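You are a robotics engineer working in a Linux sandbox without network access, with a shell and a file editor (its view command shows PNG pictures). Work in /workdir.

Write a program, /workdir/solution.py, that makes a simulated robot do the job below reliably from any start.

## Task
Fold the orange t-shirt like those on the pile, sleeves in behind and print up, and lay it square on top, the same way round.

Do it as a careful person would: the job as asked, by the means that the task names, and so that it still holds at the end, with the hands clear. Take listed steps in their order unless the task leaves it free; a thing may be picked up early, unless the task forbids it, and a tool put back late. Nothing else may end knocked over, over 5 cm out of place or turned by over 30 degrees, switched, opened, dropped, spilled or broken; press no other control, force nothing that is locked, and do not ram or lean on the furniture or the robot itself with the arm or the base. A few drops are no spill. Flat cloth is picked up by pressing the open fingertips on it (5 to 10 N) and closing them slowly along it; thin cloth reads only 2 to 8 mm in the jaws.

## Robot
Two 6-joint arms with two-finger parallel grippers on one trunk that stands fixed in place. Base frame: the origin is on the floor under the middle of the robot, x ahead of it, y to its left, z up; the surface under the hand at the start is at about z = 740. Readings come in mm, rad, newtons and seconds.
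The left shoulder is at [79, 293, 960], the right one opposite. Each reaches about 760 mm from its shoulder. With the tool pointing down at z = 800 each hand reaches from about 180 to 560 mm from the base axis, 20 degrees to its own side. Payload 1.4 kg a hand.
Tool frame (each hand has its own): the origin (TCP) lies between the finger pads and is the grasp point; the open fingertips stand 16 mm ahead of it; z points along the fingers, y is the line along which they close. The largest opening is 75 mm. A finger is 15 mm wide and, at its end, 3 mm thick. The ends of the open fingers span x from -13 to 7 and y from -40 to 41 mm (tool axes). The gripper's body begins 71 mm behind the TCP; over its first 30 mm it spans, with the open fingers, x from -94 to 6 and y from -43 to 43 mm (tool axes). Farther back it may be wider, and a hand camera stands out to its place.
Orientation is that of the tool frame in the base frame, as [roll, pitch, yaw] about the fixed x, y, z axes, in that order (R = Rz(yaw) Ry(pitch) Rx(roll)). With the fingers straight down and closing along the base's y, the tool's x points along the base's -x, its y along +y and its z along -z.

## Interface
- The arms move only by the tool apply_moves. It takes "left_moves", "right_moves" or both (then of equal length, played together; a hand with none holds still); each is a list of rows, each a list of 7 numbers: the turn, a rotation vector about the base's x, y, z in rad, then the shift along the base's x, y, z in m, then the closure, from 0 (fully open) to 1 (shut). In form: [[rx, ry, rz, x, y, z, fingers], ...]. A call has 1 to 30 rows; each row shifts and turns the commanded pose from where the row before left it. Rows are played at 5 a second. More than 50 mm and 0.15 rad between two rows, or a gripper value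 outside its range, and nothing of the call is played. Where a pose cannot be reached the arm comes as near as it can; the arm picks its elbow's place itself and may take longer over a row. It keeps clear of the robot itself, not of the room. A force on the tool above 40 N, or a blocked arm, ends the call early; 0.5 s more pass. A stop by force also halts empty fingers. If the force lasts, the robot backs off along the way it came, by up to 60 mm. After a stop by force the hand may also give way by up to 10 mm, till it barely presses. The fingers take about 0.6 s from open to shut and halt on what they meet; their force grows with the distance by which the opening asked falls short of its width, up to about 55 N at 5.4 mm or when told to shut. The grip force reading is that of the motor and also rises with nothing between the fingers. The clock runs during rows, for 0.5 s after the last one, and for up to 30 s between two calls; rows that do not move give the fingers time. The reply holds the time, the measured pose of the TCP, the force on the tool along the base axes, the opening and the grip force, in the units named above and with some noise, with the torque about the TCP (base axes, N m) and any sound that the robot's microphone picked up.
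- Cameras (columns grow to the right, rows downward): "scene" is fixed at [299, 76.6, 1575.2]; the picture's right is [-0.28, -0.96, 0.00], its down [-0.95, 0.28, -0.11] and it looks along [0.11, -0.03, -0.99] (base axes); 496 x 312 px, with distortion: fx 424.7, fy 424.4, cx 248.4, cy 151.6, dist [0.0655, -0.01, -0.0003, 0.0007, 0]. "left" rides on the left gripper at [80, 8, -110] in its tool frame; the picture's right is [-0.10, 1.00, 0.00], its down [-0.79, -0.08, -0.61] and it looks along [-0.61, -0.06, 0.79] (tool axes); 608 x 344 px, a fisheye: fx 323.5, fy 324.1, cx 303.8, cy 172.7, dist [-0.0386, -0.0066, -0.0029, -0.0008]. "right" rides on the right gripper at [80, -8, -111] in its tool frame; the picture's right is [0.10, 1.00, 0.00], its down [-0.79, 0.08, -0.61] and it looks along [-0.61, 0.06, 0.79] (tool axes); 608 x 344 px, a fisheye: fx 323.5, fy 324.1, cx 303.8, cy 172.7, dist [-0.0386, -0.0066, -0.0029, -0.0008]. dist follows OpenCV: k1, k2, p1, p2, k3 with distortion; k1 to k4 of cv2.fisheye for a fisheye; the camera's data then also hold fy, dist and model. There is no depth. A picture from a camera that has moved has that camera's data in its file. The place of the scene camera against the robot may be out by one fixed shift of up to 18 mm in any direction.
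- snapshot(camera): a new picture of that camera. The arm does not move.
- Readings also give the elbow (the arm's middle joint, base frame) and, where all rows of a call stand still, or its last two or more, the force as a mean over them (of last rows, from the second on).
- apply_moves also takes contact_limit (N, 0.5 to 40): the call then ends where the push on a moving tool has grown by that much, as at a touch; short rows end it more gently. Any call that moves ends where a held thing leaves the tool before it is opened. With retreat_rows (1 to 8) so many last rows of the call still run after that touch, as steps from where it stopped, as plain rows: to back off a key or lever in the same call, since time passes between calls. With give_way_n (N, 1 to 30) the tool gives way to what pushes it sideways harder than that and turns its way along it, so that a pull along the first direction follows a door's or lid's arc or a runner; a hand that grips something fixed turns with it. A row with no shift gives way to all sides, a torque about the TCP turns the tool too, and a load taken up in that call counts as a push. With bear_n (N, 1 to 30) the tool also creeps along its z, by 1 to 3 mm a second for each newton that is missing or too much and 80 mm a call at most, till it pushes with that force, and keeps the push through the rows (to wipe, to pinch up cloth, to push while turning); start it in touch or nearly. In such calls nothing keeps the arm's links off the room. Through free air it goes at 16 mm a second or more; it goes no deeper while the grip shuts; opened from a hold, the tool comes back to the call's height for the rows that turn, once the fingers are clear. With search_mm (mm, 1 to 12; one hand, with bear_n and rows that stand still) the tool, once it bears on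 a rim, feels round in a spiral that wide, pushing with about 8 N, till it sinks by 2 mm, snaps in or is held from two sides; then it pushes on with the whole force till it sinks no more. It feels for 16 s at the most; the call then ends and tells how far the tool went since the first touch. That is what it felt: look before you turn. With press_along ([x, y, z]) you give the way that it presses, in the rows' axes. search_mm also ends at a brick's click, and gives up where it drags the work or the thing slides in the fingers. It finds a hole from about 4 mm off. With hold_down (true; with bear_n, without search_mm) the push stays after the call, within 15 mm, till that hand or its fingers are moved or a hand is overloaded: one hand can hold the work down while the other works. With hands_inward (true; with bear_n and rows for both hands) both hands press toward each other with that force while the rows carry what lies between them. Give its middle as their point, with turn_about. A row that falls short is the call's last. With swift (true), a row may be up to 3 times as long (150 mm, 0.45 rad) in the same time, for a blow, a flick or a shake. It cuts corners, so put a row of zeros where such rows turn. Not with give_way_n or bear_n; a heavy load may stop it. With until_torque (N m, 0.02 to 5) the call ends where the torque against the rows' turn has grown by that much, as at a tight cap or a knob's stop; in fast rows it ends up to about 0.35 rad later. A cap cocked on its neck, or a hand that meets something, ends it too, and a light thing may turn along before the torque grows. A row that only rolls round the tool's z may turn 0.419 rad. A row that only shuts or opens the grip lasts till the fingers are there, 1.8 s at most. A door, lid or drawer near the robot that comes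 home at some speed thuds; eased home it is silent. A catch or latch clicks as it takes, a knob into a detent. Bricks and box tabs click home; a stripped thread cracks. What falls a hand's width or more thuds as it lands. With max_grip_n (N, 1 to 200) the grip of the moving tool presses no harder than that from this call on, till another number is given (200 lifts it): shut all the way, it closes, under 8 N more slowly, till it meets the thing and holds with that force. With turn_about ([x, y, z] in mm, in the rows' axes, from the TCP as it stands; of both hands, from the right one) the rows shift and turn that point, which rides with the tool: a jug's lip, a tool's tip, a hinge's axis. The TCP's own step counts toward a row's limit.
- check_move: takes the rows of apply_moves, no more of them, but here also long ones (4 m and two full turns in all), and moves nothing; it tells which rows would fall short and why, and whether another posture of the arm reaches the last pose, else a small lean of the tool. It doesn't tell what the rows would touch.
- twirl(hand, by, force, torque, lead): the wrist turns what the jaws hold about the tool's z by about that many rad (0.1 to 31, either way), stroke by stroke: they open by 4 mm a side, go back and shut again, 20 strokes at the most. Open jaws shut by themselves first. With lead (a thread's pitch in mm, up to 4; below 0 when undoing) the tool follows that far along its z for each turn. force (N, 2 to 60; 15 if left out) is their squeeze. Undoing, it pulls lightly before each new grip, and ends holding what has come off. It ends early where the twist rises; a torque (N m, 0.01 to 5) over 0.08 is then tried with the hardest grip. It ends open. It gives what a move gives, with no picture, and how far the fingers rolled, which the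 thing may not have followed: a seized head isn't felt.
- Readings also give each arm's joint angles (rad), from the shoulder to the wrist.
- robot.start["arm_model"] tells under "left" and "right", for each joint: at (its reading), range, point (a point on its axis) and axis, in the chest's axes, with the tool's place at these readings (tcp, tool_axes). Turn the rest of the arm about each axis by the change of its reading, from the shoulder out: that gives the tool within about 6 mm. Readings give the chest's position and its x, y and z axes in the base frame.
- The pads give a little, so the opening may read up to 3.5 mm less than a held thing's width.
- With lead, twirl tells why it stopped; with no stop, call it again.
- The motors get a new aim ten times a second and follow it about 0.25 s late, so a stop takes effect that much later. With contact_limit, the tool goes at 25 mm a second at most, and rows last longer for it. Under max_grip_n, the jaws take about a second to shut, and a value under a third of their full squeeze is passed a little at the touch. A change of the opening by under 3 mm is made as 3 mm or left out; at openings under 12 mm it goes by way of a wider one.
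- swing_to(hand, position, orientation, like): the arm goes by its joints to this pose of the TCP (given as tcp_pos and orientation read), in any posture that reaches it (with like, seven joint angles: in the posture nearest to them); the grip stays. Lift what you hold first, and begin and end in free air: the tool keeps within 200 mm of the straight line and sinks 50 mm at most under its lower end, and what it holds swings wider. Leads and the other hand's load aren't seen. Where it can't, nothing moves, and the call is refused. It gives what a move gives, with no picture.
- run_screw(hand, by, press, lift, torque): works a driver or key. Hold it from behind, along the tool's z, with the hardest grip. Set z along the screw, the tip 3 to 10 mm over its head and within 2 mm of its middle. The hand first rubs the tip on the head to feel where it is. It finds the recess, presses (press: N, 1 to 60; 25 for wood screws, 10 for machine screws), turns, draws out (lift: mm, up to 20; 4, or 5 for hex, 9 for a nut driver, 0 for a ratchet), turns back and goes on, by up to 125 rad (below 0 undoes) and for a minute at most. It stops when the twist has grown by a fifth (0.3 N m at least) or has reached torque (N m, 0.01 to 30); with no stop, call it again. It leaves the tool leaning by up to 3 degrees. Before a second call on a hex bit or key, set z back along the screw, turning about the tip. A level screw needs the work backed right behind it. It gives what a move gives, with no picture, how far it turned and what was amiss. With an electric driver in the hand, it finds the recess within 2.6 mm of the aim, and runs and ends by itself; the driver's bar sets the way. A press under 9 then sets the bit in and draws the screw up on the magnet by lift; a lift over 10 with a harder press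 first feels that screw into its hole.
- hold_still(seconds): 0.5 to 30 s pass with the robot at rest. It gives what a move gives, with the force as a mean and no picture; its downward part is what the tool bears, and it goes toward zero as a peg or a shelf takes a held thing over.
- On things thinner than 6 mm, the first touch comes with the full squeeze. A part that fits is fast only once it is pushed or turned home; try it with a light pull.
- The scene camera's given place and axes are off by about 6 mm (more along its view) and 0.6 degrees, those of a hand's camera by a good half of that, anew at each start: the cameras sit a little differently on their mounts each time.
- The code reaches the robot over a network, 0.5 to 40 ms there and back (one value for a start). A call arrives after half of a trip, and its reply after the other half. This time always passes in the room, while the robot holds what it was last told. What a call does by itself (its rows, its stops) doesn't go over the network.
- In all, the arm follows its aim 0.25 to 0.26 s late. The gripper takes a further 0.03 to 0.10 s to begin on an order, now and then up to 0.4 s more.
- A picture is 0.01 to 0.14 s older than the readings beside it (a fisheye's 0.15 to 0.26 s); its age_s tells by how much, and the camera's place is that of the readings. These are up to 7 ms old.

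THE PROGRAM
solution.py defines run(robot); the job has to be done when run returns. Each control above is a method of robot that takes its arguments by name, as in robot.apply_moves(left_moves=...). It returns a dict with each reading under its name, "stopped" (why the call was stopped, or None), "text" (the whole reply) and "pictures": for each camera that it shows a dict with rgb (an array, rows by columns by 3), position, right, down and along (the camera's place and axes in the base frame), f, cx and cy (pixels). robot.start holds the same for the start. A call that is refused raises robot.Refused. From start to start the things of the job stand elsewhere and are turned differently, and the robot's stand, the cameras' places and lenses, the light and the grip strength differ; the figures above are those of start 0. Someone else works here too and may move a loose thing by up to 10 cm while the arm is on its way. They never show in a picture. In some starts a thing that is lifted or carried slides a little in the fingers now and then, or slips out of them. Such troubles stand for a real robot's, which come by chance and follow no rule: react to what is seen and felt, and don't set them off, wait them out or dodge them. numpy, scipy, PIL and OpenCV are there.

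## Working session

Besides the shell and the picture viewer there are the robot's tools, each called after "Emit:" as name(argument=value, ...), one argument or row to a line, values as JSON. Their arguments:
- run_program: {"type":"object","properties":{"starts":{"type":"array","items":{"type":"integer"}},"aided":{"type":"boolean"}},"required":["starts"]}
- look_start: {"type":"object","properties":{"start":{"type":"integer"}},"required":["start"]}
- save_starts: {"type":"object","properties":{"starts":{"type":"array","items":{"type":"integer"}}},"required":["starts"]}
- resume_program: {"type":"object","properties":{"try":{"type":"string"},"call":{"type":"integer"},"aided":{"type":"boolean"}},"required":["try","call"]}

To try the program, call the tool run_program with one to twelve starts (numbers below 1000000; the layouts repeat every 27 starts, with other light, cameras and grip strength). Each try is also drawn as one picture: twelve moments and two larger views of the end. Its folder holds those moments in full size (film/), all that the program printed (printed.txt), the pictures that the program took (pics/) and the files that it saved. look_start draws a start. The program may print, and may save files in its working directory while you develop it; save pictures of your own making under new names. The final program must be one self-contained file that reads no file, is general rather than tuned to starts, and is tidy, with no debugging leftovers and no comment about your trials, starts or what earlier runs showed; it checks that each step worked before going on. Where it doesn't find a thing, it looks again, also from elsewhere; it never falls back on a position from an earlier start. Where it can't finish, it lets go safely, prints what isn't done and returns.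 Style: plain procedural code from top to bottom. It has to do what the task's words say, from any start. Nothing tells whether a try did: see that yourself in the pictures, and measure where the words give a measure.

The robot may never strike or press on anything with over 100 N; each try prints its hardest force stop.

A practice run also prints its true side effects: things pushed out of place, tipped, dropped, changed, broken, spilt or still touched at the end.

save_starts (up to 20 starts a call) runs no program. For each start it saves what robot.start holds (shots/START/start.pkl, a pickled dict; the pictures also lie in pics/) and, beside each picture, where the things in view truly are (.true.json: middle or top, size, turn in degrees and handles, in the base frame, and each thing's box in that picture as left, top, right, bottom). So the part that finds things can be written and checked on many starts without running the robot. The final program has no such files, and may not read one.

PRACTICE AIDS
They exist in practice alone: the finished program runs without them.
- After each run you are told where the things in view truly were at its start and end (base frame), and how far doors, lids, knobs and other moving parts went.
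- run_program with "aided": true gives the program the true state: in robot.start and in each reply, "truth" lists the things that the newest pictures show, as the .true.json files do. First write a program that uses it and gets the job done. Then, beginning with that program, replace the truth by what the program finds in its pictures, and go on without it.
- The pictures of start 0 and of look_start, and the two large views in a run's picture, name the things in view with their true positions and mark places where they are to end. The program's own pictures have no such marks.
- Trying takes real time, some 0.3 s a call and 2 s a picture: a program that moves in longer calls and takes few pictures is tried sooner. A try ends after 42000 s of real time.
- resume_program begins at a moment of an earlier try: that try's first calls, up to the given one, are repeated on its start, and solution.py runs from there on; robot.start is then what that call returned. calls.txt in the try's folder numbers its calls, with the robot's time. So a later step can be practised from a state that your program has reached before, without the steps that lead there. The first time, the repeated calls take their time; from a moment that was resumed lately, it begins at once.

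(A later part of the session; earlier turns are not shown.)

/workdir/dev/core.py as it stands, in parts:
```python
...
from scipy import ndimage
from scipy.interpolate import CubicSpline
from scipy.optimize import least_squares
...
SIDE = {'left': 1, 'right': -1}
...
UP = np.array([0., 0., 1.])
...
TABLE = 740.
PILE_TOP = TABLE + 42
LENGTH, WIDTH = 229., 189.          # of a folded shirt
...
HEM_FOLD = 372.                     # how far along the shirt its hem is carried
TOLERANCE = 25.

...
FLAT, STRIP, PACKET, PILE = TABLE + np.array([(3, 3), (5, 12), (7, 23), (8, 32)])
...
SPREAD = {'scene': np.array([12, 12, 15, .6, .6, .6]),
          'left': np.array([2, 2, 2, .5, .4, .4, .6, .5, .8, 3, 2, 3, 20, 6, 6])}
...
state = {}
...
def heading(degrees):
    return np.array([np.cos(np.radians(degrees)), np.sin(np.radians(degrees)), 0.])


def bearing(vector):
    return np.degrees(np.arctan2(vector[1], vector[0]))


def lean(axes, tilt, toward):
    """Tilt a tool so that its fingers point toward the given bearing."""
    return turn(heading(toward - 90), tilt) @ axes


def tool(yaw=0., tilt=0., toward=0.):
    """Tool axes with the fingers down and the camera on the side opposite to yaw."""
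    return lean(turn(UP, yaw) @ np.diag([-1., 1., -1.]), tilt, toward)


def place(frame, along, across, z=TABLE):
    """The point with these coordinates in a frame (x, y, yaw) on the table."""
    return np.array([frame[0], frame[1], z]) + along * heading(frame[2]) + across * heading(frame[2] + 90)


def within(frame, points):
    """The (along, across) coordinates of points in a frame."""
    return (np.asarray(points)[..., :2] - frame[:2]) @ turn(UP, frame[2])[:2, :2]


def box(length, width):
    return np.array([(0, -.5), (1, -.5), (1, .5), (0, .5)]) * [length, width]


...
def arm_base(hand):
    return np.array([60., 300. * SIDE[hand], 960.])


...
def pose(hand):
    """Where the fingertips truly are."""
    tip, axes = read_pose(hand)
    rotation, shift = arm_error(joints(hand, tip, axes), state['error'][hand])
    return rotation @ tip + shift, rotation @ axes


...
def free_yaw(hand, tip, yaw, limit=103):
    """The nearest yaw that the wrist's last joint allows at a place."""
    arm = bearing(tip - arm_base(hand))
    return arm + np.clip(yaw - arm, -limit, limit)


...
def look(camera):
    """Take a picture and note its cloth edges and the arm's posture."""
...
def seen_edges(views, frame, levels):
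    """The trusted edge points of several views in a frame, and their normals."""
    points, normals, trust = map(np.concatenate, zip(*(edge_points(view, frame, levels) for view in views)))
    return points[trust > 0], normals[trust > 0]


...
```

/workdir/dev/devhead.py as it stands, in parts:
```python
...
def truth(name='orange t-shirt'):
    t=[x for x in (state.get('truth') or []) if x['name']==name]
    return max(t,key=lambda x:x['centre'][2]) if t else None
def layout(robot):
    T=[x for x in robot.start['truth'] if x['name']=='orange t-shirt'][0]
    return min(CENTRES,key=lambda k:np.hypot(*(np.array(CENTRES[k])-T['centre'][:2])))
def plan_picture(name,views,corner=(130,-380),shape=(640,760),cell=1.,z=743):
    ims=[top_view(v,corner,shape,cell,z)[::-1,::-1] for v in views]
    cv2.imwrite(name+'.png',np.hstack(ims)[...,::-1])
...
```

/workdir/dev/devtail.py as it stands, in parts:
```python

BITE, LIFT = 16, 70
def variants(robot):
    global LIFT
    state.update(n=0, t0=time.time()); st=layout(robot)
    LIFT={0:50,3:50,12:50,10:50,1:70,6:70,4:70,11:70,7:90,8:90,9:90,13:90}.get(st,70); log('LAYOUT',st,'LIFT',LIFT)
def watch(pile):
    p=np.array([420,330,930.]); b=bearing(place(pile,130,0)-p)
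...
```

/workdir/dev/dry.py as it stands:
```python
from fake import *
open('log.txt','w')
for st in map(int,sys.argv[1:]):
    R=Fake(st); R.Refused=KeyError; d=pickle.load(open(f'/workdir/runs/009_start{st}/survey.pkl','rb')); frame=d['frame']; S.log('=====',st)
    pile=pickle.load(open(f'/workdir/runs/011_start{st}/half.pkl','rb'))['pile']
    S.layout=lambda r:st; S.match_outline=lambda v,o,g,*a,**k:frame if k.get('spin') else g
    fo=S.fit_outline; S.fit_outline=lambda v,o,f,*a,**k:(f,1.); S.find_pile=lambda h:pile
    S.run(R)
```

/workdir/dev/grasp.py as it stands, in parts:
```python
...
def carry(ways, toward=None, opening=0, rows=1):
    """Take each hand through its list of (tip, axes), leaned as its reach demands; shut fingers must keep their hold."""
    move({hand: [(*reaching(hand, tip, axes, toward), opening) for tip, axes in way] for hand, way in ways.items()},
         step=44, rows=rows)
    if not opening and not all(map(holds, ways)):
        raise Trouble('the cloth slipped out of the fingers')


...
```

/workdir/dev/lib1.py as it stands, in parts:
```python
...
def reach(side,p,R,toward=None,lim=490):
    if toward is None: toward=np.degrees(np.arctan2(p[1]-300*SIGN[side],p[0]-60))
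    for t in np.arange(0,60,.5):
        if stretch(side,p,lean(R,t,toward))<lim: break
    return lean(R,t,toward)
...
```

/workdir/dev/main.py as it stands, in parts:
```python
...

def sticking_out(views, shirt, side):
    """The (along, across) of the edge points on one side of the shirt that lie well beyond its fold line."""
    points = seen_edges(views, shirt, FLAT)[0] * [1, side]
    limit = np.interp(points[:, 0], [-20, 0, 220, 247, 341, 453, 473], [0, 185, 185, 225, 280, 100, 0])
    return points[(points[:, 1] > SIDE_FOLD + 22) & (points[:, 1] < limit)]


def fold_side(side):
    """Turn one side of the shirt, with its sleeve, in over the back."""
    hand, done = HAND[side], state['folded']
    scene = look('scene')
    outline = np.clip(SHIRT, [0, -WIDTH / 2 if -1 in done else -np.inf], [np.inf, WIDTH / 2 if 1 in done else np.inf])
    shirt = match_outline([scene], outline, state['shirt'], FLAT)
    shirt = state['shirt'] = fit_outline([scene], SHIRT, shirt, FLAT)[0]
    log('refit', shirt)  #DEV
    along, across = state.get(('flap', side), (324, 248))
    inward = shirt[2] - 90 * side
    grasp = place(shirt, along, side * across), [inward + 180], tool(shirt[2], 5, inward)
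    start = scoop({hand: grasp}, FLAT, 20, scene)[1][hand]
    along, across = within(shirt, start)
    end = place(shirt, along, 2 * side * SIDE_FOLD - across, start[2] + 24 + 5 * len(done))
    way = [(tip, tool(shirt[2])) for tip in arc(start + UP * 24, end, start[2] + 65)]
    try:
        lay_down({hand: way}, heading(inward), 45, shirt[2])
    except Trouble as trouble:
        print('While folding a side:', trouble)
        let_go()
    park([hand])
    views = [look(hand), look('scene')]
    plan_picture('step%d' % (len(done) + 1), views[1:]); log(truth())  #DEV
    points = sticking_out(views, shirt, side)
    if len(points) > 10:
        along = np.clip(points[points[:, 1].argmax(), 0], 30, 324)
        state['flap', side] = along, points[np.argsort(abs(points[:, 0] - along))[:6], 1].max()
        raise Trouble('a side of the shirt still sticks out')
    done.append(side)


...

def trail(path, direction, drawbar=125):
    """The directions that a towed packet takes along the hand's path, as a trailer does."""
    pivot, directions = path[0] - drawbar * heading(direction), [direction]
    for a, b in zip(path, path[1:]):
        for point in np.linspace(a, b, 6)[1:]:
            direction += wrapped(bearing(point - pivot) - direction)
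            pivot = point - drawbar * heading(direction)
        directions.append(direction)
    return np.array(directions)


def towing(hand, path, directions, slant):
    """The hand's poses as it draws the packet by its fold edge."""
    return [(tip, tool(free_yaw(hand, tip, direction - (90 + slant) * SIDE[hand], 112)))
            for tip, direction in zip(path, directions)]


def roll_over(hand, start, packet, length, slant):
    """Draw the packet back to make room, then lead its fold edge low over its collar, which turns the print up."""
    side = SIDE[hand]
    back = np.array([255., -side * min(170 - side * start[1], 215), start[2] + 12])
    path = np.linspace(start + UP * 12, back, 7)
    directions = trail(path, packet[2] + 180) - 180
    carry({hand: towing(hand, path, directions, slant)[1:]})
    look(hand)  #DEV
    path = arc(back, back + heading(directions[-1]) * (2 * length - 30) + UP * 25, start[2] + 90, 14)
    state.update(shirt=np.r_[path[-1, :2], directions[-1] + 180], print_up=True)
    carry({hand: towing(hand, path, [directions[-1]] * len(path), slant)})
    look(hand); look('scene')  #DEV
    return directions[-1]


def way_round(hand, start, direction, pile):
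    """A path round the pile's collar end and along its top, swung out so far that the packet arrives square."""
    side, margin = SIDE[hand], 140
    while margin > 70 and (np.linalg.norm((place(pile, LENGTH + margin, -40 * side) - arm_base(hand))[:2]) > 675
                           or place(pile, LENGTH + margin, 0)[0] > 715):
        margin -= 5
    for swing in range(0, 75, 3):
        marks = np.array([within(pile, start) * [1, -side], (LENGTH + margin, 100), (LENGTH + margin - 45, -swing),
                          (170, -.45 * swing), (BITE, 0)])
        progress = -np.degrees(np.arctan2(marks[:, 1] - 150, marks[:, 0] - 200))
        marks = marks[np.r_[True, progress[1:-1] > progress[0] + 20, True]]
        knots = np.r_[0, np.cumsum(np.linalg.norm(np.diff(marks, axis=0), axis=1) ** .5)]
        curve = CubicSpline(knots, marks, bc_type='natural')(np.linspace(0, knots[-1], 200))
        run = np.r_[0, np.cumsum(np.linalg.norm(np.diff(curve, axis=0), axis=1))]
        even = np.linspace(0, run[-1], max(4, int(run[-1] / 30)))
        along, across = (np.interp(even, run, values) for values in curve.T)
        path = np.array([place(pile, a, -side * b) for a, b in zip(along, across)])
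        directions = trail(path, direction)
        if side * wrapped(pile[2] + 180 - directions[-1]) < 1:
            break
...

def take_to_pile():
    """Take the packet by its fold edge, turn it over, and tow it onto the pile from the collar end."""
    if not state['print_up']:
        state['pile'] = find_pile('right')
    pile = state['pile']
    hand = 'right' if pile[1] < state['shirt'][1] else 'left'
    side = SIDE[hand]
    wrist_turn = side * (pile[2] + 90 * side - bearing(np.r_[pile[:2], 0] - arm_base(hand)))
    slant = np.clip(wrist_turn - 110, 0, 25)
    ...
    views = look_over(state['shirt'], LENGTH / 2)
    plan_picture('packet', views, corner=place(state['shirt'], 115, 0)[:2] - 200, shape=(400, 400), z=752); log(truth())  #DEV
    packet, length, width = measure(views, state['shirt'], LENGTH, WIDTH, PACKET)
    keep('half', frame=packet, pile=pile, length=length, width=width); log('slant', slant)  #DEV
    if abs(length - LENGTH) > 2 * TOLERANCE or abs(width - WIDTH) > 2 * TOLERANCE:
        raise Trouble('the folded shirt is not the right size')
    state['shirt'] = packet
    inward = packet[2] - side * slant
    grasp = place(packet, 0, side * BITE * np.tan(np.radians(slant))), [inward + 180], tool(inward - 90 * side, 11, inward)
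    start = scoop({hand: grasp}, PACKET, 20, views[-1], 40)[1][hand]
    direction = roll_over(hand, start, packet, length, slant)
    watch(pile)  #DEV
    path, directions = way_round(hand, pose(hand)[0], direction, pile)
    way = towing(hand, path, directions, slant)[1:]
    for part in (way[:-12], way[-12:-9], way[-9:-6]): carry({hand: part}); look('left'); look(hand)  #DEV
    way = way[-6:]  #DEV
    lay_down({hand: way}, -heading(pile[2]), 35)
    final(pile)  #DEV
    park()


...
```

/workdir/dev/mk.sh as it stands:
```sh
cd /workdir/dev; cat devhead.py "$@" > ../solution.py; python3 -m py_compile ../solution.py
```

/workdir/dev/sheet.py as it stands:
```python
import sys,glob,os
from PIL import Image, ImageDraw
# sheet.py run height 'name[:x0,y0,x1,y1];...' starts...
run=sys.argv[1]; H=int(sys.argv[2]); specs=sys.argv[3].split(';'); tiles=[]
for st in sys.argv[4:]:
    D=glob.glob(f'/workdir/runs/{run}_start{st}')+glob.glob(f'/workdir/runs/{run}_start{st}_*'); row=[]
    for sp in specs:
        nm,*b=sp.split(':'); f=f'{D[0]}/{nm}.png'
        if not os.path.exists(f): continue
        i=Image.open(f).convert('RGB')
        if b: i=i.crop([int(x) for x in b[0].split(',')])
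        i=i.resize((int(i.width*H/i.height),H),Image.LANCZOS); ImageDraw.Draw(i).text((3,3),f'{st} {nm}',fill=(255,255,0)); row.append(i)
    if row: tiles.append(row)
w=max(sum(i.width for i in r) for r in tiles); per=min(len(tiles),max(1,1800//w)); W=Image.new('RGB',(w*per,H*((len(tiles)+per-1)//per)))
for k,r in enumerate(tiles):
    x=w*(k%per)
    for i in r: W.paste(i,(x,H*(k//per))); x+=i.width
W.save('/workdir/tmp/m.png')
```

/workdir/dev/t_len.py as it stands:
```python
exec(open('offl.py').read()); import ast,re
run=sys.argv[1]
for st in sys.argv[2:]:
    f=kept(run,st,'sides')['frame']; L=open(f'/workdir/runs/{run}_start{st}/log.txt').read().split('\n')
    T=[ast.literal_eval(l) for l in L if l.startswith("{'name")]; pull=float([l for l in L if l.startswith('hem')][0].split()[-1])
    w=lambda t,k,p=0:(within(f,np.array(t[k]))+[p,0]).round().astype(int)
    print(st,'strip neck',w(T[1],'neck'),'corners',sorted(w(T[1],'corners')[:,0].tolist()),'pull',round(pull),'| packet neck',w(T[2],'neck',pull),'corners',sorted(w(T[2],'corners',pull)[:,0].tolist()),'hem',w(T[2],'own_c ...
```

View /workdir/tmp/m.png

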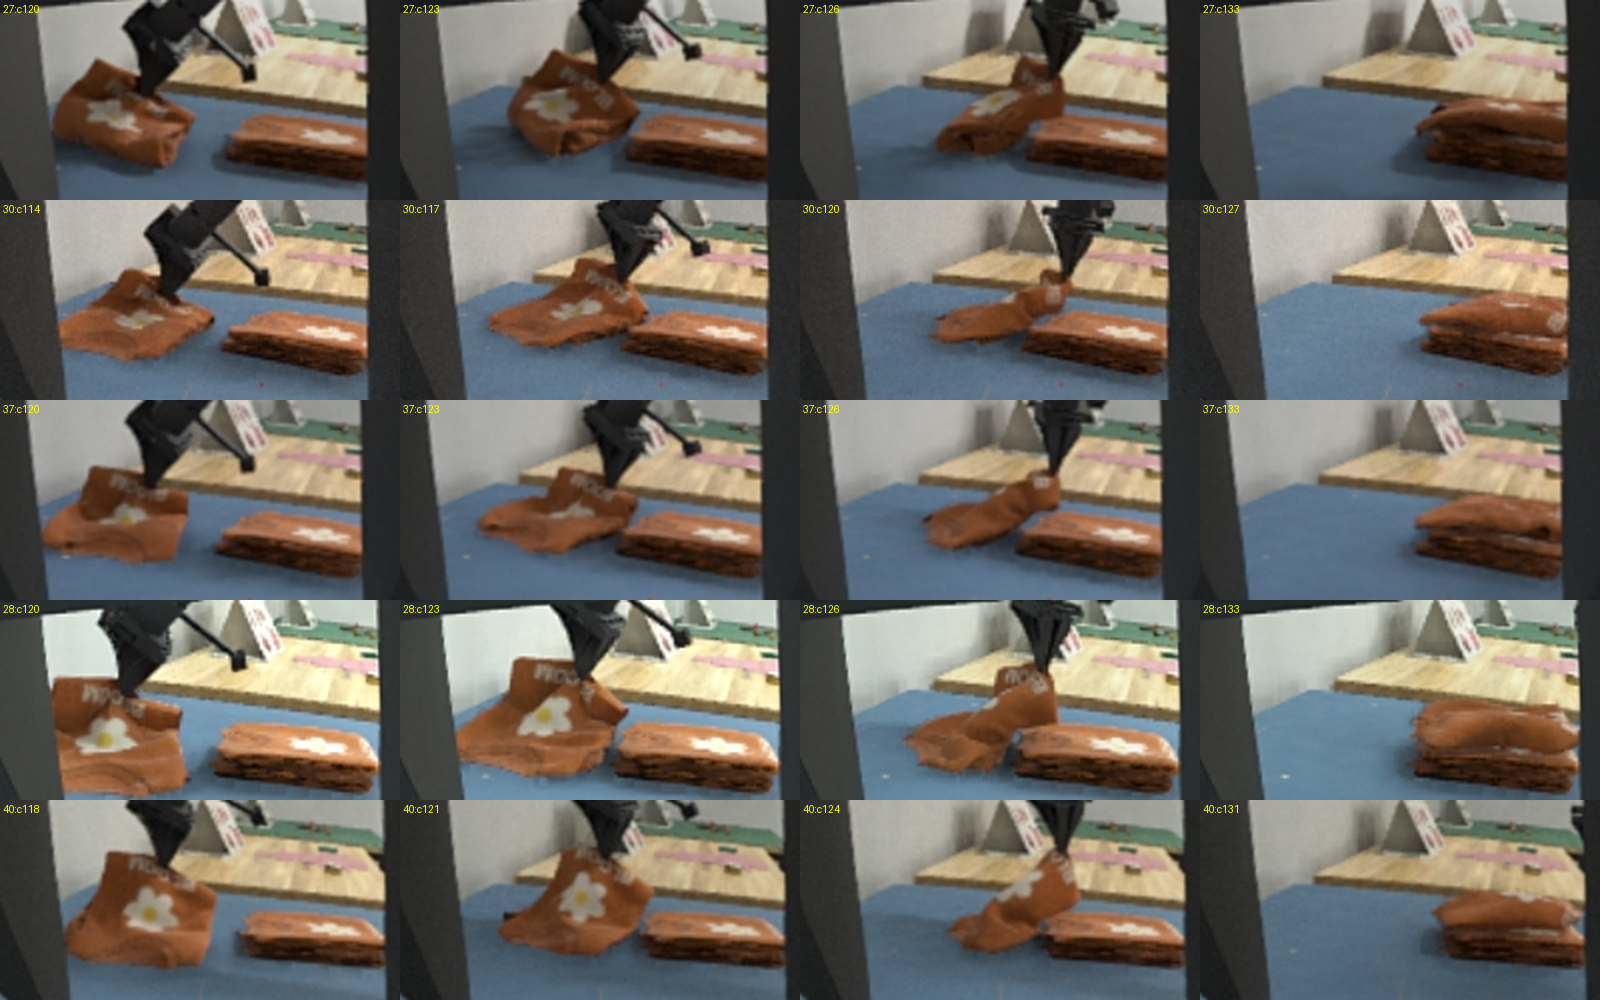

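```bash
cd /workdir/dev; grep -n '^def ' e7.py e8.py | cut -c1-150; sed -n '/^def run/,$p' e8.py | cut -c1-260; grep -h 'FOLD' ../runs/010_start*/log.txt | grep -v 'right\|left\|half' | cut -c1-100; ls ../runs/010_start0 ../runs/009_start0 | tr '\n' ' '
```

```text
e7.py:3:def look_at(hand, target, yaw, distance=330.):
e7.py:14:def fold_sleeve(frame,s,u=324,H=55,bm=0.,be=0.,F=98.,step=30,top=14):
e7.py:31:def side_line(views, frame, s, span, z=CLOTH+3, guess=95, gate=45):
e7.py:38:def end_line(views, frame, s, span, guess, z=CLOTH, gate=40):
e7.py:46:def strip_views(frame):
e7.py:51:def fold_half(frame,views,yaw0=45,lat=17,back=0,H=130,land=405,inset=24):
e7.py:82:def packet_views(frame,name):
e7.py:92:def carry(frame,pile,inset=25,tilt=10):
e7.py:109:def run(robot):
e8.py:3:def fold_sleeve(frame,s,u=324,H=55,F=94.,top=14):
e8.py:19:def side_at(views,frame,u,s,guess=95,z=CLOTH+4):
e8.py:23:def both_views(frame,u):
e8.py:28:def box(length,width): return np.array([(-1,-1),(1,-1),(1,1),(-1,1)])*[length/2,width/2]
e8.py:30:def measure(views,frame,length,width,z):
e8.py:40:def corner_tool(hand,point,heading_,s,inward=6,tilt=24):
e8.py:44:def fold_half(frame,views,H=130,land=392,inset=30):
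e8.py:76:def packet_views(frame,name,z=752):
e8.py:81:def trail(path,pivot,yaw):
e8.py:90:def watch(pile):
e8.py:94:def stage(frame,length,width,goal,L=175):
e8.py:110:def flip(frame,length,width,pile,H=105,d=22,zr=22,pw=.7):
e8.py:126:def roll_round(frame,length,width,pile,H=110,lift=40,zr=20):
e8.py:152:def final(pile):
e8.py:156:def run(robot):
def run(robot):
    begin(robot); st=layout(robot); frame=survey(); park()
    look_at('right',np.array([430,-430,780.]),0); P=truth('folded orange t-shirt'); park(['right'])
    pile=np.r_[place(np.r_[P['centre'][:2],P['yaw']+90],-114.5,0)[:2],P['yaw']+90]
    log('FOLD right'); v=fold_sleeve(frame,-1,H=45,top=12)
    new,share=fit_outline([v],SHIRT,frame,gates=(25,12,8)); log('refit',frame,new,share); frame=new
    log('FOLD left'); fold_sleeve(frame,1,H=60,top=18)
    views=both_views(frame,220); plan_picture('strip',views); keep('sides',frame=frame,pile=pile)
    log('FOLD half'); frame=fold_half(frame,views)
    frame,length,width=packet_views(frame,'packet'); keep('half',frame=frame,pile=pile,length=length,width=width)
    V={0:dict(H=105),12:dict(H=80),7:dict(H=130),11:dict(H=105),4:dict(H=90),3:dict(H=150),10:dict(H=115,pw=.5)}
    if st in V:
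        goal=np.r_[place(pile,114,95+30+width/2)[:2],pile[2]]
        log('FOLD stage'); stage(frame,length,width,goal)
        frame,length,width=packet_views(goal,'staged'); keep('staged',frame=frame,pile=pile,length=length,width=width)
        log('FOLD flip',V[st]); flip(frame,length,width,pile,**V[st])
    else:
        kw={1:dict(H=110,lift=40),6:dict(H=90,lift=25),8:dict(H=140,lift=40),9:dict(H=110,lift=60),13:dict(H=125,lift=30)}[st]
        log('FOLD round',kw); roll_round(frame,length,width,pile,**kw)
    final(pile)
FOLD stage
FOLD flip {'H': 105}
FOLD round {'H': 110, 'lift': 40}
FOLD stage
FOLD flip {'H': 115, 'pw': 0.5}
FOLD stage
FOLD flip {'H': 105}
FOLD stage
FOLD flip {'H': 80}
FOLD round {'H': 125, 'lift': 30}
FOLD stage
FOLD flip {'H': 150}
FOLD stage
FOLD flip {'H': 90}
FOLD round {'H': 90, 'lift': 25}
FOLD stage
FOLD flip {'H': 130}
FOLD round {'H': 140, 'lift': 40}
FOLD round {'H': 110, 'lift': 60}
../runs/009_start0: calls.txt film film.png final.png half.pkl log.txt packet.png pics printed.txt sides.pkl solution.py step1.png step2.png strip.png survey.pkl  ../runs/010_start0: calls.txt film film.png final.png half.pkl log.txt packet.png pics printed.txt sides.pkl solution.py staged.pkl staged.png step1.png step2.png strip.png 
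```

```bash
cd /workdir/dev; sed -n '92,108p' e7.py | cut -c1-220; python3 sheet.py 009 250 'final' 0 1 3 4 6 7 8 9 10 11 12 13; python3 - <<'E'
from PIL import Image
i=Image.open('/workdir/tmp/m.png'); print(i.size)
E
```

```text
def carry(frame,pile,inset=25,tilt=10):
    h='right'; p=place(frame,0,0); R=reaching(h,p+UP*35,tool(frame[2]+90,tilt,frame[2]),frame[2])[1]
    scoop({h:(p,-heading(frame[2]),R)},inset=inset,opening=55.,z=CLOTH+8)
    tip=pose(h)[0]; go({h:(tip+UP*30,None,0)})
    up=np.array([430,-60,985.]); 
    move({h:[(*reaching(h,tip+heading(frame[2])*40+UP*130,R),0),(*reaching(h,up,tool(90)),0)]},step=30)
    go({'left':(np.array([400,250,860.]),tool(-90,50,-90),75)},step=44); look('left'); look('right'); look('scene')
    far=place(pile,229-20,0,782+215); mid=np.array([400,-200,1000.])
    yaw=pile[2]-90
    move({h:[(*reaching(h,mid,tool(0)),0),(*reaching(h,(mid+far)/2+UP*15,tool(yaw)),0),(*reaching(h,far+UP*12,tool(yaw),pile[2]),0)]},step=30); look('left'); look('right')
    way=[(*reaching(h,place(pile,u,0,782+z),tool(yaw),pile[2]),0) for u,z in ((200,190),(160,130),(110,85),(60,50),(15,25))]
    move({h:way[:2]},step=25); look('left'); move({h:way[2:]},step=25); look('right'); look('left')
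    q=way[-1][0]; f=heading(pile[2])
    move({h:[(q-f*20,None,45),(q-f*40+UP*5,None,45),(q-f*40+UP*80,None,45)]},rows=3)
    park(['left'])
    v=look_at('right',place(pile,115,0,790),pile[2]); log(truth()); plan_picture('final',[v],corner=place(pile,115,0)[:2]-200,shape=(400,400),z=795)

(1750, 500)
```

View /workdir/tmp/m.png

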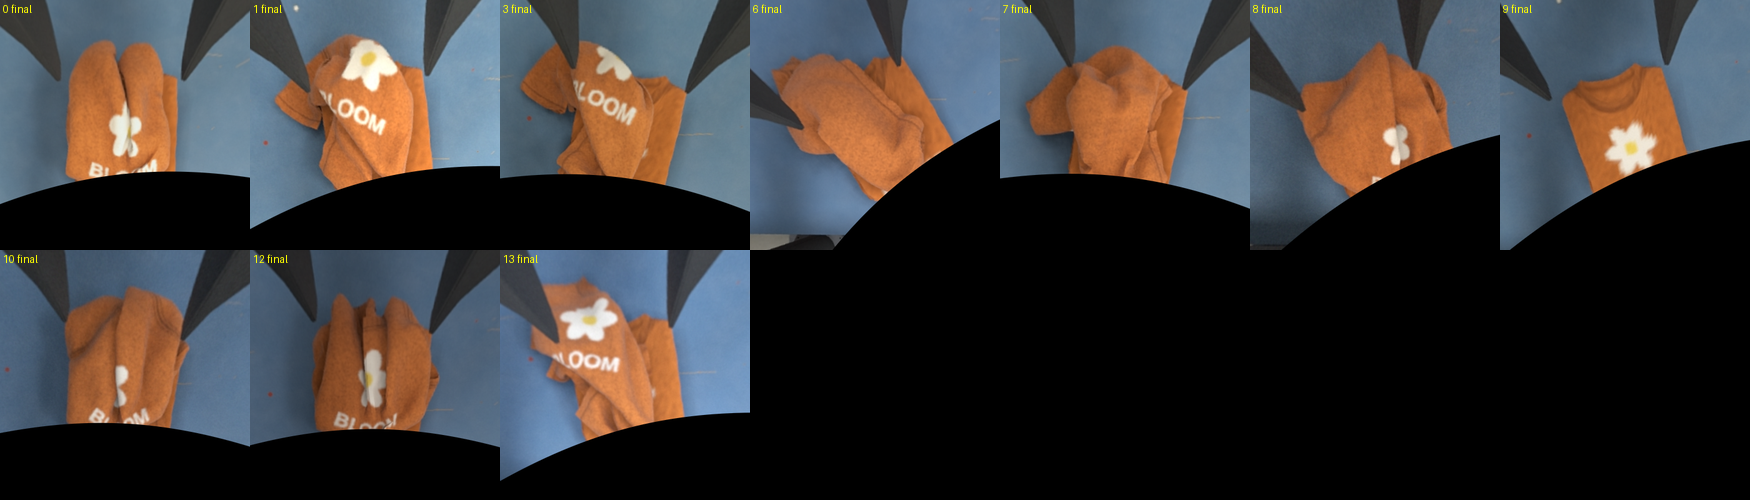

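```bash
cd /workdir/dev; python3 t_len.py 012 27 28 30 33 34 35 36 37 38 40 | cut -c1-200; cat > /tmp/t_p.py <<'E'
exec(open('/workdir/dev/offl.py').read()); exec(open('/workdir/dev/main.py').read().split('def run(')[0]); BITE,LIFT=16,70
def log(*a): pass
def new_way(hand,start,direction,pile,c=135,r=50,L=125):
    side=SIDE[hand]
    marks=np.array([within(pile,start-L*heading(direction))*[1,-side],within(pile,start-(L-60)*heading(direction))*[1,-side],(LENGTH+c,170),(LENGTH+c,0),(BITE+L-100,0)])
    run=np.r_[0,np.cumsum(np.linalg.norm(np.diff(marks,axis=0),axis=1))]
    s=np.arange(-100,run[-1]); mid=np.stack([np.interp(s,run,v) for v in marks.T],1)
    mid=ndimage.gaussian_filter1d(mid,r*.55,axis=0)[130:-100]
    ang=np.unwrap(np.arctan2(*np.gradient(mid,axis=0).T[::-1])); tip=mid+L*np.c_[np.cos(ang),np.sin(ang)]
    run=np.r_[0,np.cumsum(np.linalg.norm(np.diff(tip,axis=0),axis=1))]; k=np.searchsorted(run,np.linspace(0,run[-1]-.01,int(run[-1]/30)))
    return np.array([place(pile,a,-side*b) for a,b in tip[k]]),pile[2]-side*np.degrees(ang[k])
state['error']={n:np.zeros(len(s)) for n,s in SPREAD.items()}
ims=[]
for pile in ((338,-438,0),(298,-523,32),(228,-260,-24),(387,-363,-6)):
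  pile=np.array(pile,float)
  for kind in (0,1):
    st=np.array([570,-72,830.]); path,d=way_round('right',st,-34,pile) if kind==0 else new_way('right',st,-34,pile)
    im=np.full((400,400,3),255,np.uint8); px=lambda p:np.int32([(150-p[1])/2.2,(950-p[0])/2.2])
    poly=lambda f,l,w,col:cv2.polylines(im,[np.array([px(place(f,*q)) for q in box(l,w)])],True,col,1)
    for p,y in list(zip(path,d))[::2]: poly(np.r_[(p+16*heading(y))[:2],y+180],220,190,(200,150,100))
    poly(pile,229,189,(0,0,255)); cv2.polylines(im,[np.array([px(p) for p in path])],False,(0,0,0),2)
    dist=np.linalg.norm(path[:,:2]-[60,-300],axis=1).max(); cv2.putText(im,f'{dist:.0f} n={len(path)}',(5,390),0,.6,(0,0,0)); ims.append(im)
cv2.imwrite('/workdir/tmp/m.png',np.vstack([np.hstack(ims[0::2]),np.hstack(ims[1::2])]))
E
python3 /tmp/t_p.py
```

```text
27 strip neck [435   3] corners [6, 7, 423, 424] pull 65 | packet neck [438  12] corners [214, 217, 426, 430] hem [[388, -62], [388, 73]] top 770.0 778.0
28 strip neck [427   4] corners [-3, -1, 414, 421] pull 2 | packet neck [425   2] corners [209, 219, 410, 423] hem [[399, -67], [400, 73]] top 772.0 775.0
30 strip neck [426  -4] corners [-4, -2, 416, 422] pull 20 | packet neck [428  -3] corners [208, 212, 418, 424] hem [[380, -61], [375, 57]] top 767.0 779.0
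33 strip neck [428   6] corners [-2, 1, 419, 423] pull 13 | packet neck [437   7] corners [211, 223, 420, 437] hem [[392, -66], [392, 64]] top 771.0 782.0
34 strip neck [431   1] corners [2, 5, 417, 423] pull 63 | packet neck [438   4] corners [219, 220, 425, 429] hem [[403, -55], [381, 81]] top 769.0 777.0
35 strip neck [433   1] corners [3, 5, 420, 423] pull 0 | packet neck [427   1] corners [210, 218, 415, 418] hem [[400, -63], [390, 69]] top 768.0 779.0
36 strip neck [431   2] corners [4, 6, 421, 425] pull 14 | packet neck [438  -1] corners [218, 222, 426, 433] hem [[399, -71], [401, 61]] top 768.0 779.0
37 strip neck [432   2] corners [4, 4, 420, 425] pull 47 | packet neck [435 -16] corners [219, 221, 421, 428] hem [[397, -80], [394, 45]] top 768.0 778.0
38 strip neck [434   0] corners [7, 7, 426, 428] pull 0 | packet neck [434   5] corners [218, 231, 424, 426] hem [[423, -73], [405, 65]] top 778.0 778.0
40 strip neck [423  -2] corners [-7, -4, 411, 418] pull 0 | packet neck [421  -7] corners [214, 220, 404, 420] hem [[405, -62], [400, 60]] top 776.0 781.0
```

View /workdir/tmp/m.png

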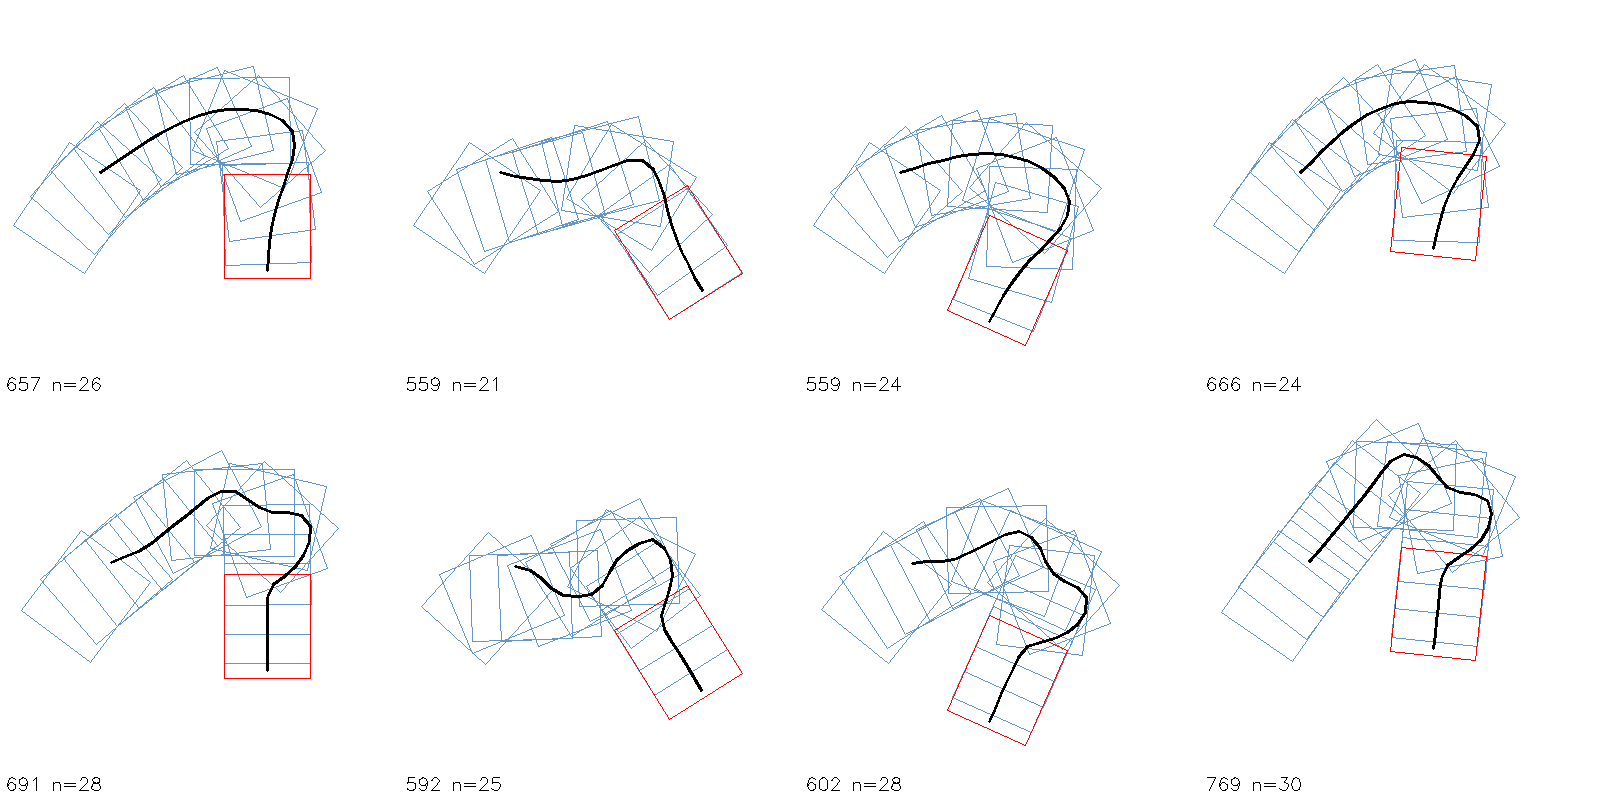

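```bash
cd /workdir/dev; cat > /tmp/t_p.py <<'E'
exec(open('/workdir/dev/offl.py').read()); exec(open('/workdir/dev/main.py').read().split('def run(')[0]); BITE,LIFT=16,70
from scipy.interpolate import BPoly
def new_way(hand,start,direction,pile,L=125):
    behind=start-L*heading(direction); behind[2]=TABLE
    for room in range(160,100,-5):
        turning=place(pile,LENGTH+room,0)
        marks=np.array([behind,behind+heading(direction)*.45*np.linalg.norm(turning-behind),place(pile,LENGTH+room+10,-SIDE[hand]*130),turning,place(pile,LENGTH+room-70,0)])
        curve=BPoly(marks[:,None],[0,1]); t=np.linspace(0,1,200); v=curve(t,1); v/=np.linalg.norm(v,axis=1,keepdims=True)
        tip=np.vstack([curve(t)+L*v,place(pile,BITE,0)])
        if np.linalg.norm(tip-arm_base(hand),axis=1).max()<725: break
    ang=np.unwrap(np.r_[direction,bearing(v.T),pile[2]+180],period=360)[1:]
    run=np.r_[0,np.cumsum(np.linalg.norm(np.diff(tip,axis=0),axis=1))]; even=np.linspace(0,run[-1],int(run[-1]/30))
    return np.array([np.interp(even,run,c) for c in tip.T]).T,np.interp(even,run,ang),room
ims=[]
for pile in ((338,-438,0),(338,-402,7),(336,-431,-12),(298,-523,32),(228,-260,-24),(387,-363,-6),(247,-478,21),(350,-329,-14),(269,-525,8),(410,-500,-15)):
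    pile=np.array(pile,float)
    st=np.array([570,-72,830.]); path,d,room=new_way('right',st,-34,pile)
    im=np.full((360,340,3),255,np.uint8); px=lambda p:np.int32([(100-p[1])/2.4,(950-p[0])/2.4])
    poly=lambda f,l,w,col:cv2.polylines(im,[np.array([px(place(f,*q)) for q in box(l,w)])],True,col,1)
    for p,y in list(zip(path,d))[::2]: poly(np.r_[(p+16*heading(y))[:2],y+180],220,190,(200,150,100))
    poly(pile,229,189,(0,0,255)); cv2.polylines(im,[np.array([px(p) for p in path])],False,(0,0,0),2)
    dist=np.linalg.norm(path[:,:2]-[60,-300],axis=1).max(); cv2.putText(im,f'{dist:.0f} n={len(path)} room {room} x {path[:,0].max():.0f}',(5,350),0,.55,(0,0,0)); ims.append(im)
cv2.imwrite('/workdir/tmp/m.png',np.vstack([np.hstack(ims[:5]),np.hstack(ims[5:])]))
E
python3 /tmp/t_p.py
```

```text
(no output)
```

View /workdir/tmp/m.png

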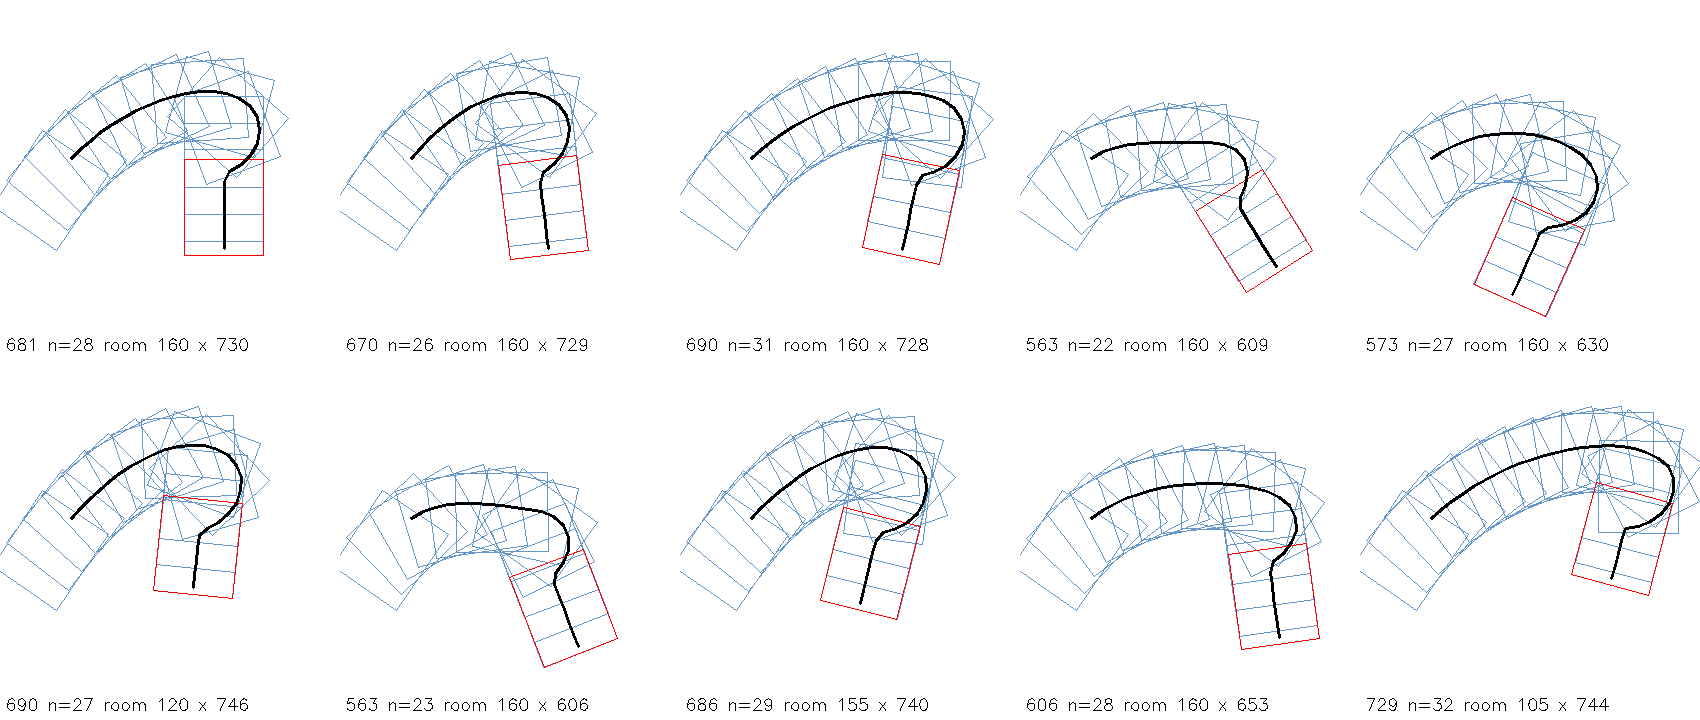

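```bash
cd /workdir/dev; python3 - <<'E'
s=open('main.py').read()
def rep(a,b):
    global s
    assert s.count(a)==1,a
    s=s.replace(a,b)
rep('''def sticking_out(views, shirt, side):
    """The (along, across) of the edge points on one side of the shirt that lie well beyond its fold line."""
    points = seen_edges(views, shirt, FLAT)[0] * [1, side]''','''def sticking_out(view, shirt, side):
    """The (along, across) of the edge points on one side of the shirt that lie well beyond its fold line."""
    points = seen_edges([view], shirt, STRIP)[0] * [1, side]''')
rep("SIDE_FOLD + 22","SIDE_FOLD + 35")
rep('''    views = [look(hand), look('scene')]
    plan_picture('step%d' % (len(done) + 1), views[1:]); log(truth())  #DEV
    points = sticking_out(views, shirt, side)
''','''    scene = look('scene')
    plan_picture('step%d' % (len(done) + 1), [scene]); log(truth())  #DEV
    points = sticking_out(scene, shirt, side)
''')
a=s.index('def towing'); b=s.index('def take_to_pile')
s=s[:a]+'''def towing(hand, path, directions, slant):
    """The hand's poses as it draws the packet by its fold edge, leaning outward as it does at the arm's full reach."""
    yaws = [free_yaw(hand, tip, direction - (90 + slant) * SIDE[hand], 112) for tip, direction in zip(path, directions)]
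    return [(tip, tool(yaw, TOW_LEAN, yaw)) for tip, yaw in zip(path, yaws)]


def roll_over(hand, start, packet, length, slant):
    """Draw the packet back to make room, then lead its fold edge low over its collar, which turns the print up."""
    side = SIDE[hand]
    back = np.array([255., -side * min(170 - side * start[1], 215), start[2] + 12])
    path = np.linspace(start + UP * 12, back, 7)
    directions = trail(path, packet[2] + 180) - 180
    carry({hand: towing(hand, path, directions, slant)[1:]})
    look(hand)  #DEV
    run = np.linspace(0, 2 * length - 30, 15)[1:]
    path = back + run[:, None] * heading(directions[-1])
    path[:, 2] = np.interp(run, [0, 80, 240, run[-1]], [back[2], TABLE + 88, TABLE + 88, TOW_HEIGHT])
    state.update(shirt=np.r_[path[-1, :2], directions[-1] + 180], print_up=True)
    carry({hand: towing(hand, path, [directions[-1]] * len(path), slant)})
    look(hand); look('scene')  #DEV
    return directions[-1]


def way_round(hand, start, direction, pile):
    """The hand's path and the packet's directions round the pile's collar end, and then straight along its top.

    The packet's middle is led along a curve that leaves it square to the pile before it climbs the edge."""
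    inward = -SIDE[hand]
    middle = start * [1, 1, 0] + TABLE * UP - DRAWBAR * heading(direction)
    aside = inward * within(pile, middle)[1]
    path, directions = np.array([middle + DRAWBAR * heading(direction)]), [direction]
    for room in range(200, 100, -5) if aside > 40 else []:
        turning = place(pile, LENGTH + room, 0)
        marks = np.array([middle, middle + heading(direction) * .45 * np.linalg.norm(turning - middle),
                          place(pile, LENGTH + room + 10, inward * min(130, aside / 2)), turning,
                          place(pile, LENGTH + room - 70, 0)])
        curve, shares = BPoly(marks[:, None], [0, 1]), np.linspace(0, 1, 200)
        directions = bearing(curve(shares, 1).T)
        path = curve(shares) + DRAWBAR * np.array([heading(d) for d in directions])
        if np.linalg.norm((path - arm_base(hand))[:, :2], axis=1).max() < 745 - room / 2:
            break
    log('round', direction, 'room', room)  #DEV
    path = np.vstack([path, place(pile, BITE, 0)])
    directions = np.unwrap(np.r_[direction, directions, pile[2] + 180], period=360)[1:]
    run = np.r_[0, np.cumsum(np.linalg.norm(np.diff(path, axis=0), axis=1))]
    even = np.linspace(0, run[-1], max(4, int(run[-1] / 30)))
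    heights = np.minimum(TOW_HEIGHT, PILE_TOP + 22 + .55 * (run[-1] - even))
    return np.c_[np.interp(even, run, path[:, 0]), np.interp(even, run, path[:, 1]), heights], np.interp(even, run, directions)


'''+s[b:]
rep("def trail(path, direction, drawbar=125):","def trail(path, direction):")
s=s.replace("drawbar *","DRAWBAR *")
rep("""    grasp = place(packet, 0, side * BITE * np.tan(np.radians(slant))), [inward + 180], tool(inward - 90 * side, 11, inward)
""","""    axes = lean(tool(inward - 90 * side, TOW_LEAN, inward - 90 * side), 11, inward)
    grasp = place(packet, 0, side * BITE * np.tan(np.radians(slant))), [inward + 180], axes
""")
rep("way_round(hand, pose(hand)[0], direction, pile)","way_round(hand, pose(hand)[0], direction, np.r_[place(pile, -3, -7 * side)[:2], pile[2]])")
open('main.py','w').write(s)
s=open('core.py').read()
rep("from scipy.interpolate import CubicSpline","from scipy.interpolate import BPoly")
rep("TOLERANCE = 25.","""BITE = 16.                          # how far in from its fold edge the fingers hold the packet
DRAWBAR = 125.                      # from the fingers to the point about which the towed packet turns
TOW_HEIGHT = TABLE + 130
TOW_LEAN = 22.
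TOLERANCE = 25.""")
open('core.py','w').write(s)
s=open('devtail.py').read()
a=s.index('BITE, LIFT'); b=s.index('def watch')
s=s[:a]+'''def variants(robot):
    global TOW_HEIGHT, TOW_LEAN
    state.update(n=0, t0=time.time()); st=layout(robot)
    h,TOW_LEAN={0:(105,22),3:(105,22),13:(105,22),1:(135,22),11:(135,22),12:(135,22),4:(135,0),7:(135,0),10:(135,0),6:(105,0),8:(105,0),9:(105,0)}[st]; TOW_HEIGHT=TABLE+h; log('LAYOUT',st,'H',h,'LEAN',TOW_LEAN)
'''+s[b:]
open('devtail.py','w').write(s)
E
sh mk.sh core.py grasp.py main.py devtail.py; python3 dry.py 0 1 3 4 6 7 8 9 10 11 12 | uniq -c; grep '??\|=====\|^round' /workdir/tmp/dry/log.txt | cut -c1-110 | tr '\n' ' '; echo; awk '/===== 12/,0' /workdir/tmp/dry/log.txt | grep 'roll_over\|take_to\|lay_down' | tail -9
```

```text
     11 The shirt lies folded on the pile.
===== 0 round -34.159681348598724 room 150 ===== 1 round -35.12973005400988 room 155 ===== 3 round -35.69251296616196 room 145 ===== 4 round -33.29715892950213 room 200 ===== 6 round -33.415870158507005 room 200 ===== 7 round -35.614469005362025 room 170 ===== 8 round -36.788761012331406 room 200 ===== 9 round -31.746896333714915 room 190 ===== 10 round -31.787832016098804 room 155 ===== 11 round -20.806032051548186 room 105 ===== 12 round -35.088510010003915 room 120 
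 c99 roll_over t=98/2 |r [255 215 757] e=[0 0 0] re=0 tilt=22 op=3
 c101 roll_over t=102/2 |r [605 -31 875] e=[0 0 0] re=0 tilt=37 op=3
 c105 take_to_pile t=108/2 |r [ 718 -433  875] e=[0 0 0] re=0 tilt=51 op=3
 c108 take_to_pile t=110/2 |r [ 637 -474  875] e=[0 0 0] re=0 tilt=36 op=3
 c111 take_to_pile t=112/2 |r [ 560 -423  875] e=[0 0 0] re=0 tilt=23 op=3
 c114 lay_down t=113/2 |r [ 465 -367  839] e=[0 0 0] re=0 tilt=22 op=3
 c115 lay_down t=114/2 |r [ 402 -360  804] e=[0 0 0] re=0 tilt=22 op=3
 c117 lay_down t=115/2 |r [ 367 -356  804] e=[0 0 0] re=0 tilt=22 op=28
 c118 lay_down t=116/2 |r [ 372 -357  879] e=[0 0 0] re=0 tilt=22 op=28
```

```bash
cd /workdir/dev; sed -i 's/heading(direction) \* .45 \*/heading(direction) * .35 */; s/(path - arm_base(hand))\[:, :2\]/(path - arm_base(hand))[100:, :2]/' main.py; sh mk.sh core.py grasp.py main.py devtail.py; cat >> dry.py <<'E'
E
python3 - <<'E'
import sys; sys.argv=['x']
exec(open('/workdir/dev/offl.py').read()); exec(open('/workdir/dev/main.py').read().split('def run(')[0])
def log(*a): state['room']=a[-1]
ims=[]
for pile,st,th in (((338,-438,0),(580,-80),-34),((350,-329,-14),(625,70),-21),((387,-363,-6),(605,-31),-35),((298,-523,32),(600,-10),-33),((228,-260,-24),(600,-10),-33)):
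    pile=np.array(pile,float); path,d=way_round('right',np.r_[st,870.],th,pile)
    im=np.full((360,340,3),255,np.uint8); px=lambda p:np.int32([(150-p[1])/2.4,(950-p[0])/2.4])
    poly=lambda f,l,w,col:cv2.polylines(im,[np.array([px(place(f,*q)) for q in box(l,w)])],True,col,1)
    for p,y in list(zip(path,d))[::2]: poly(np.r_[(p+16*heading(y))[:2],y+180],220,190,(200,150,100))
    poly(pile,229,189,(0,0,255)); cv2.polylines(im,[np.array([px(p) for p in path])],False,(0,0,0),2)
    dist=np.linalg.norm(path[:,:2]-[60,-300],axis=1).max(); cv2.putText(im,f'{dist:.0f} room {state["room"]} x {path[:,0].max():.0f}',(5,350),0,.55,(0,0,0)); ims.append(im)
cv2.imwrite('/workdir/tmp/m.png',np.hstack(ims))
E
python3 dry.py 0 1 3 4 6 7 8 9 10 11 12 | uniq -c; grep -c '??' /workdir/tmp/dry/log.txt
```

```text
     11 The shirt lies folded on the pile.
0
```

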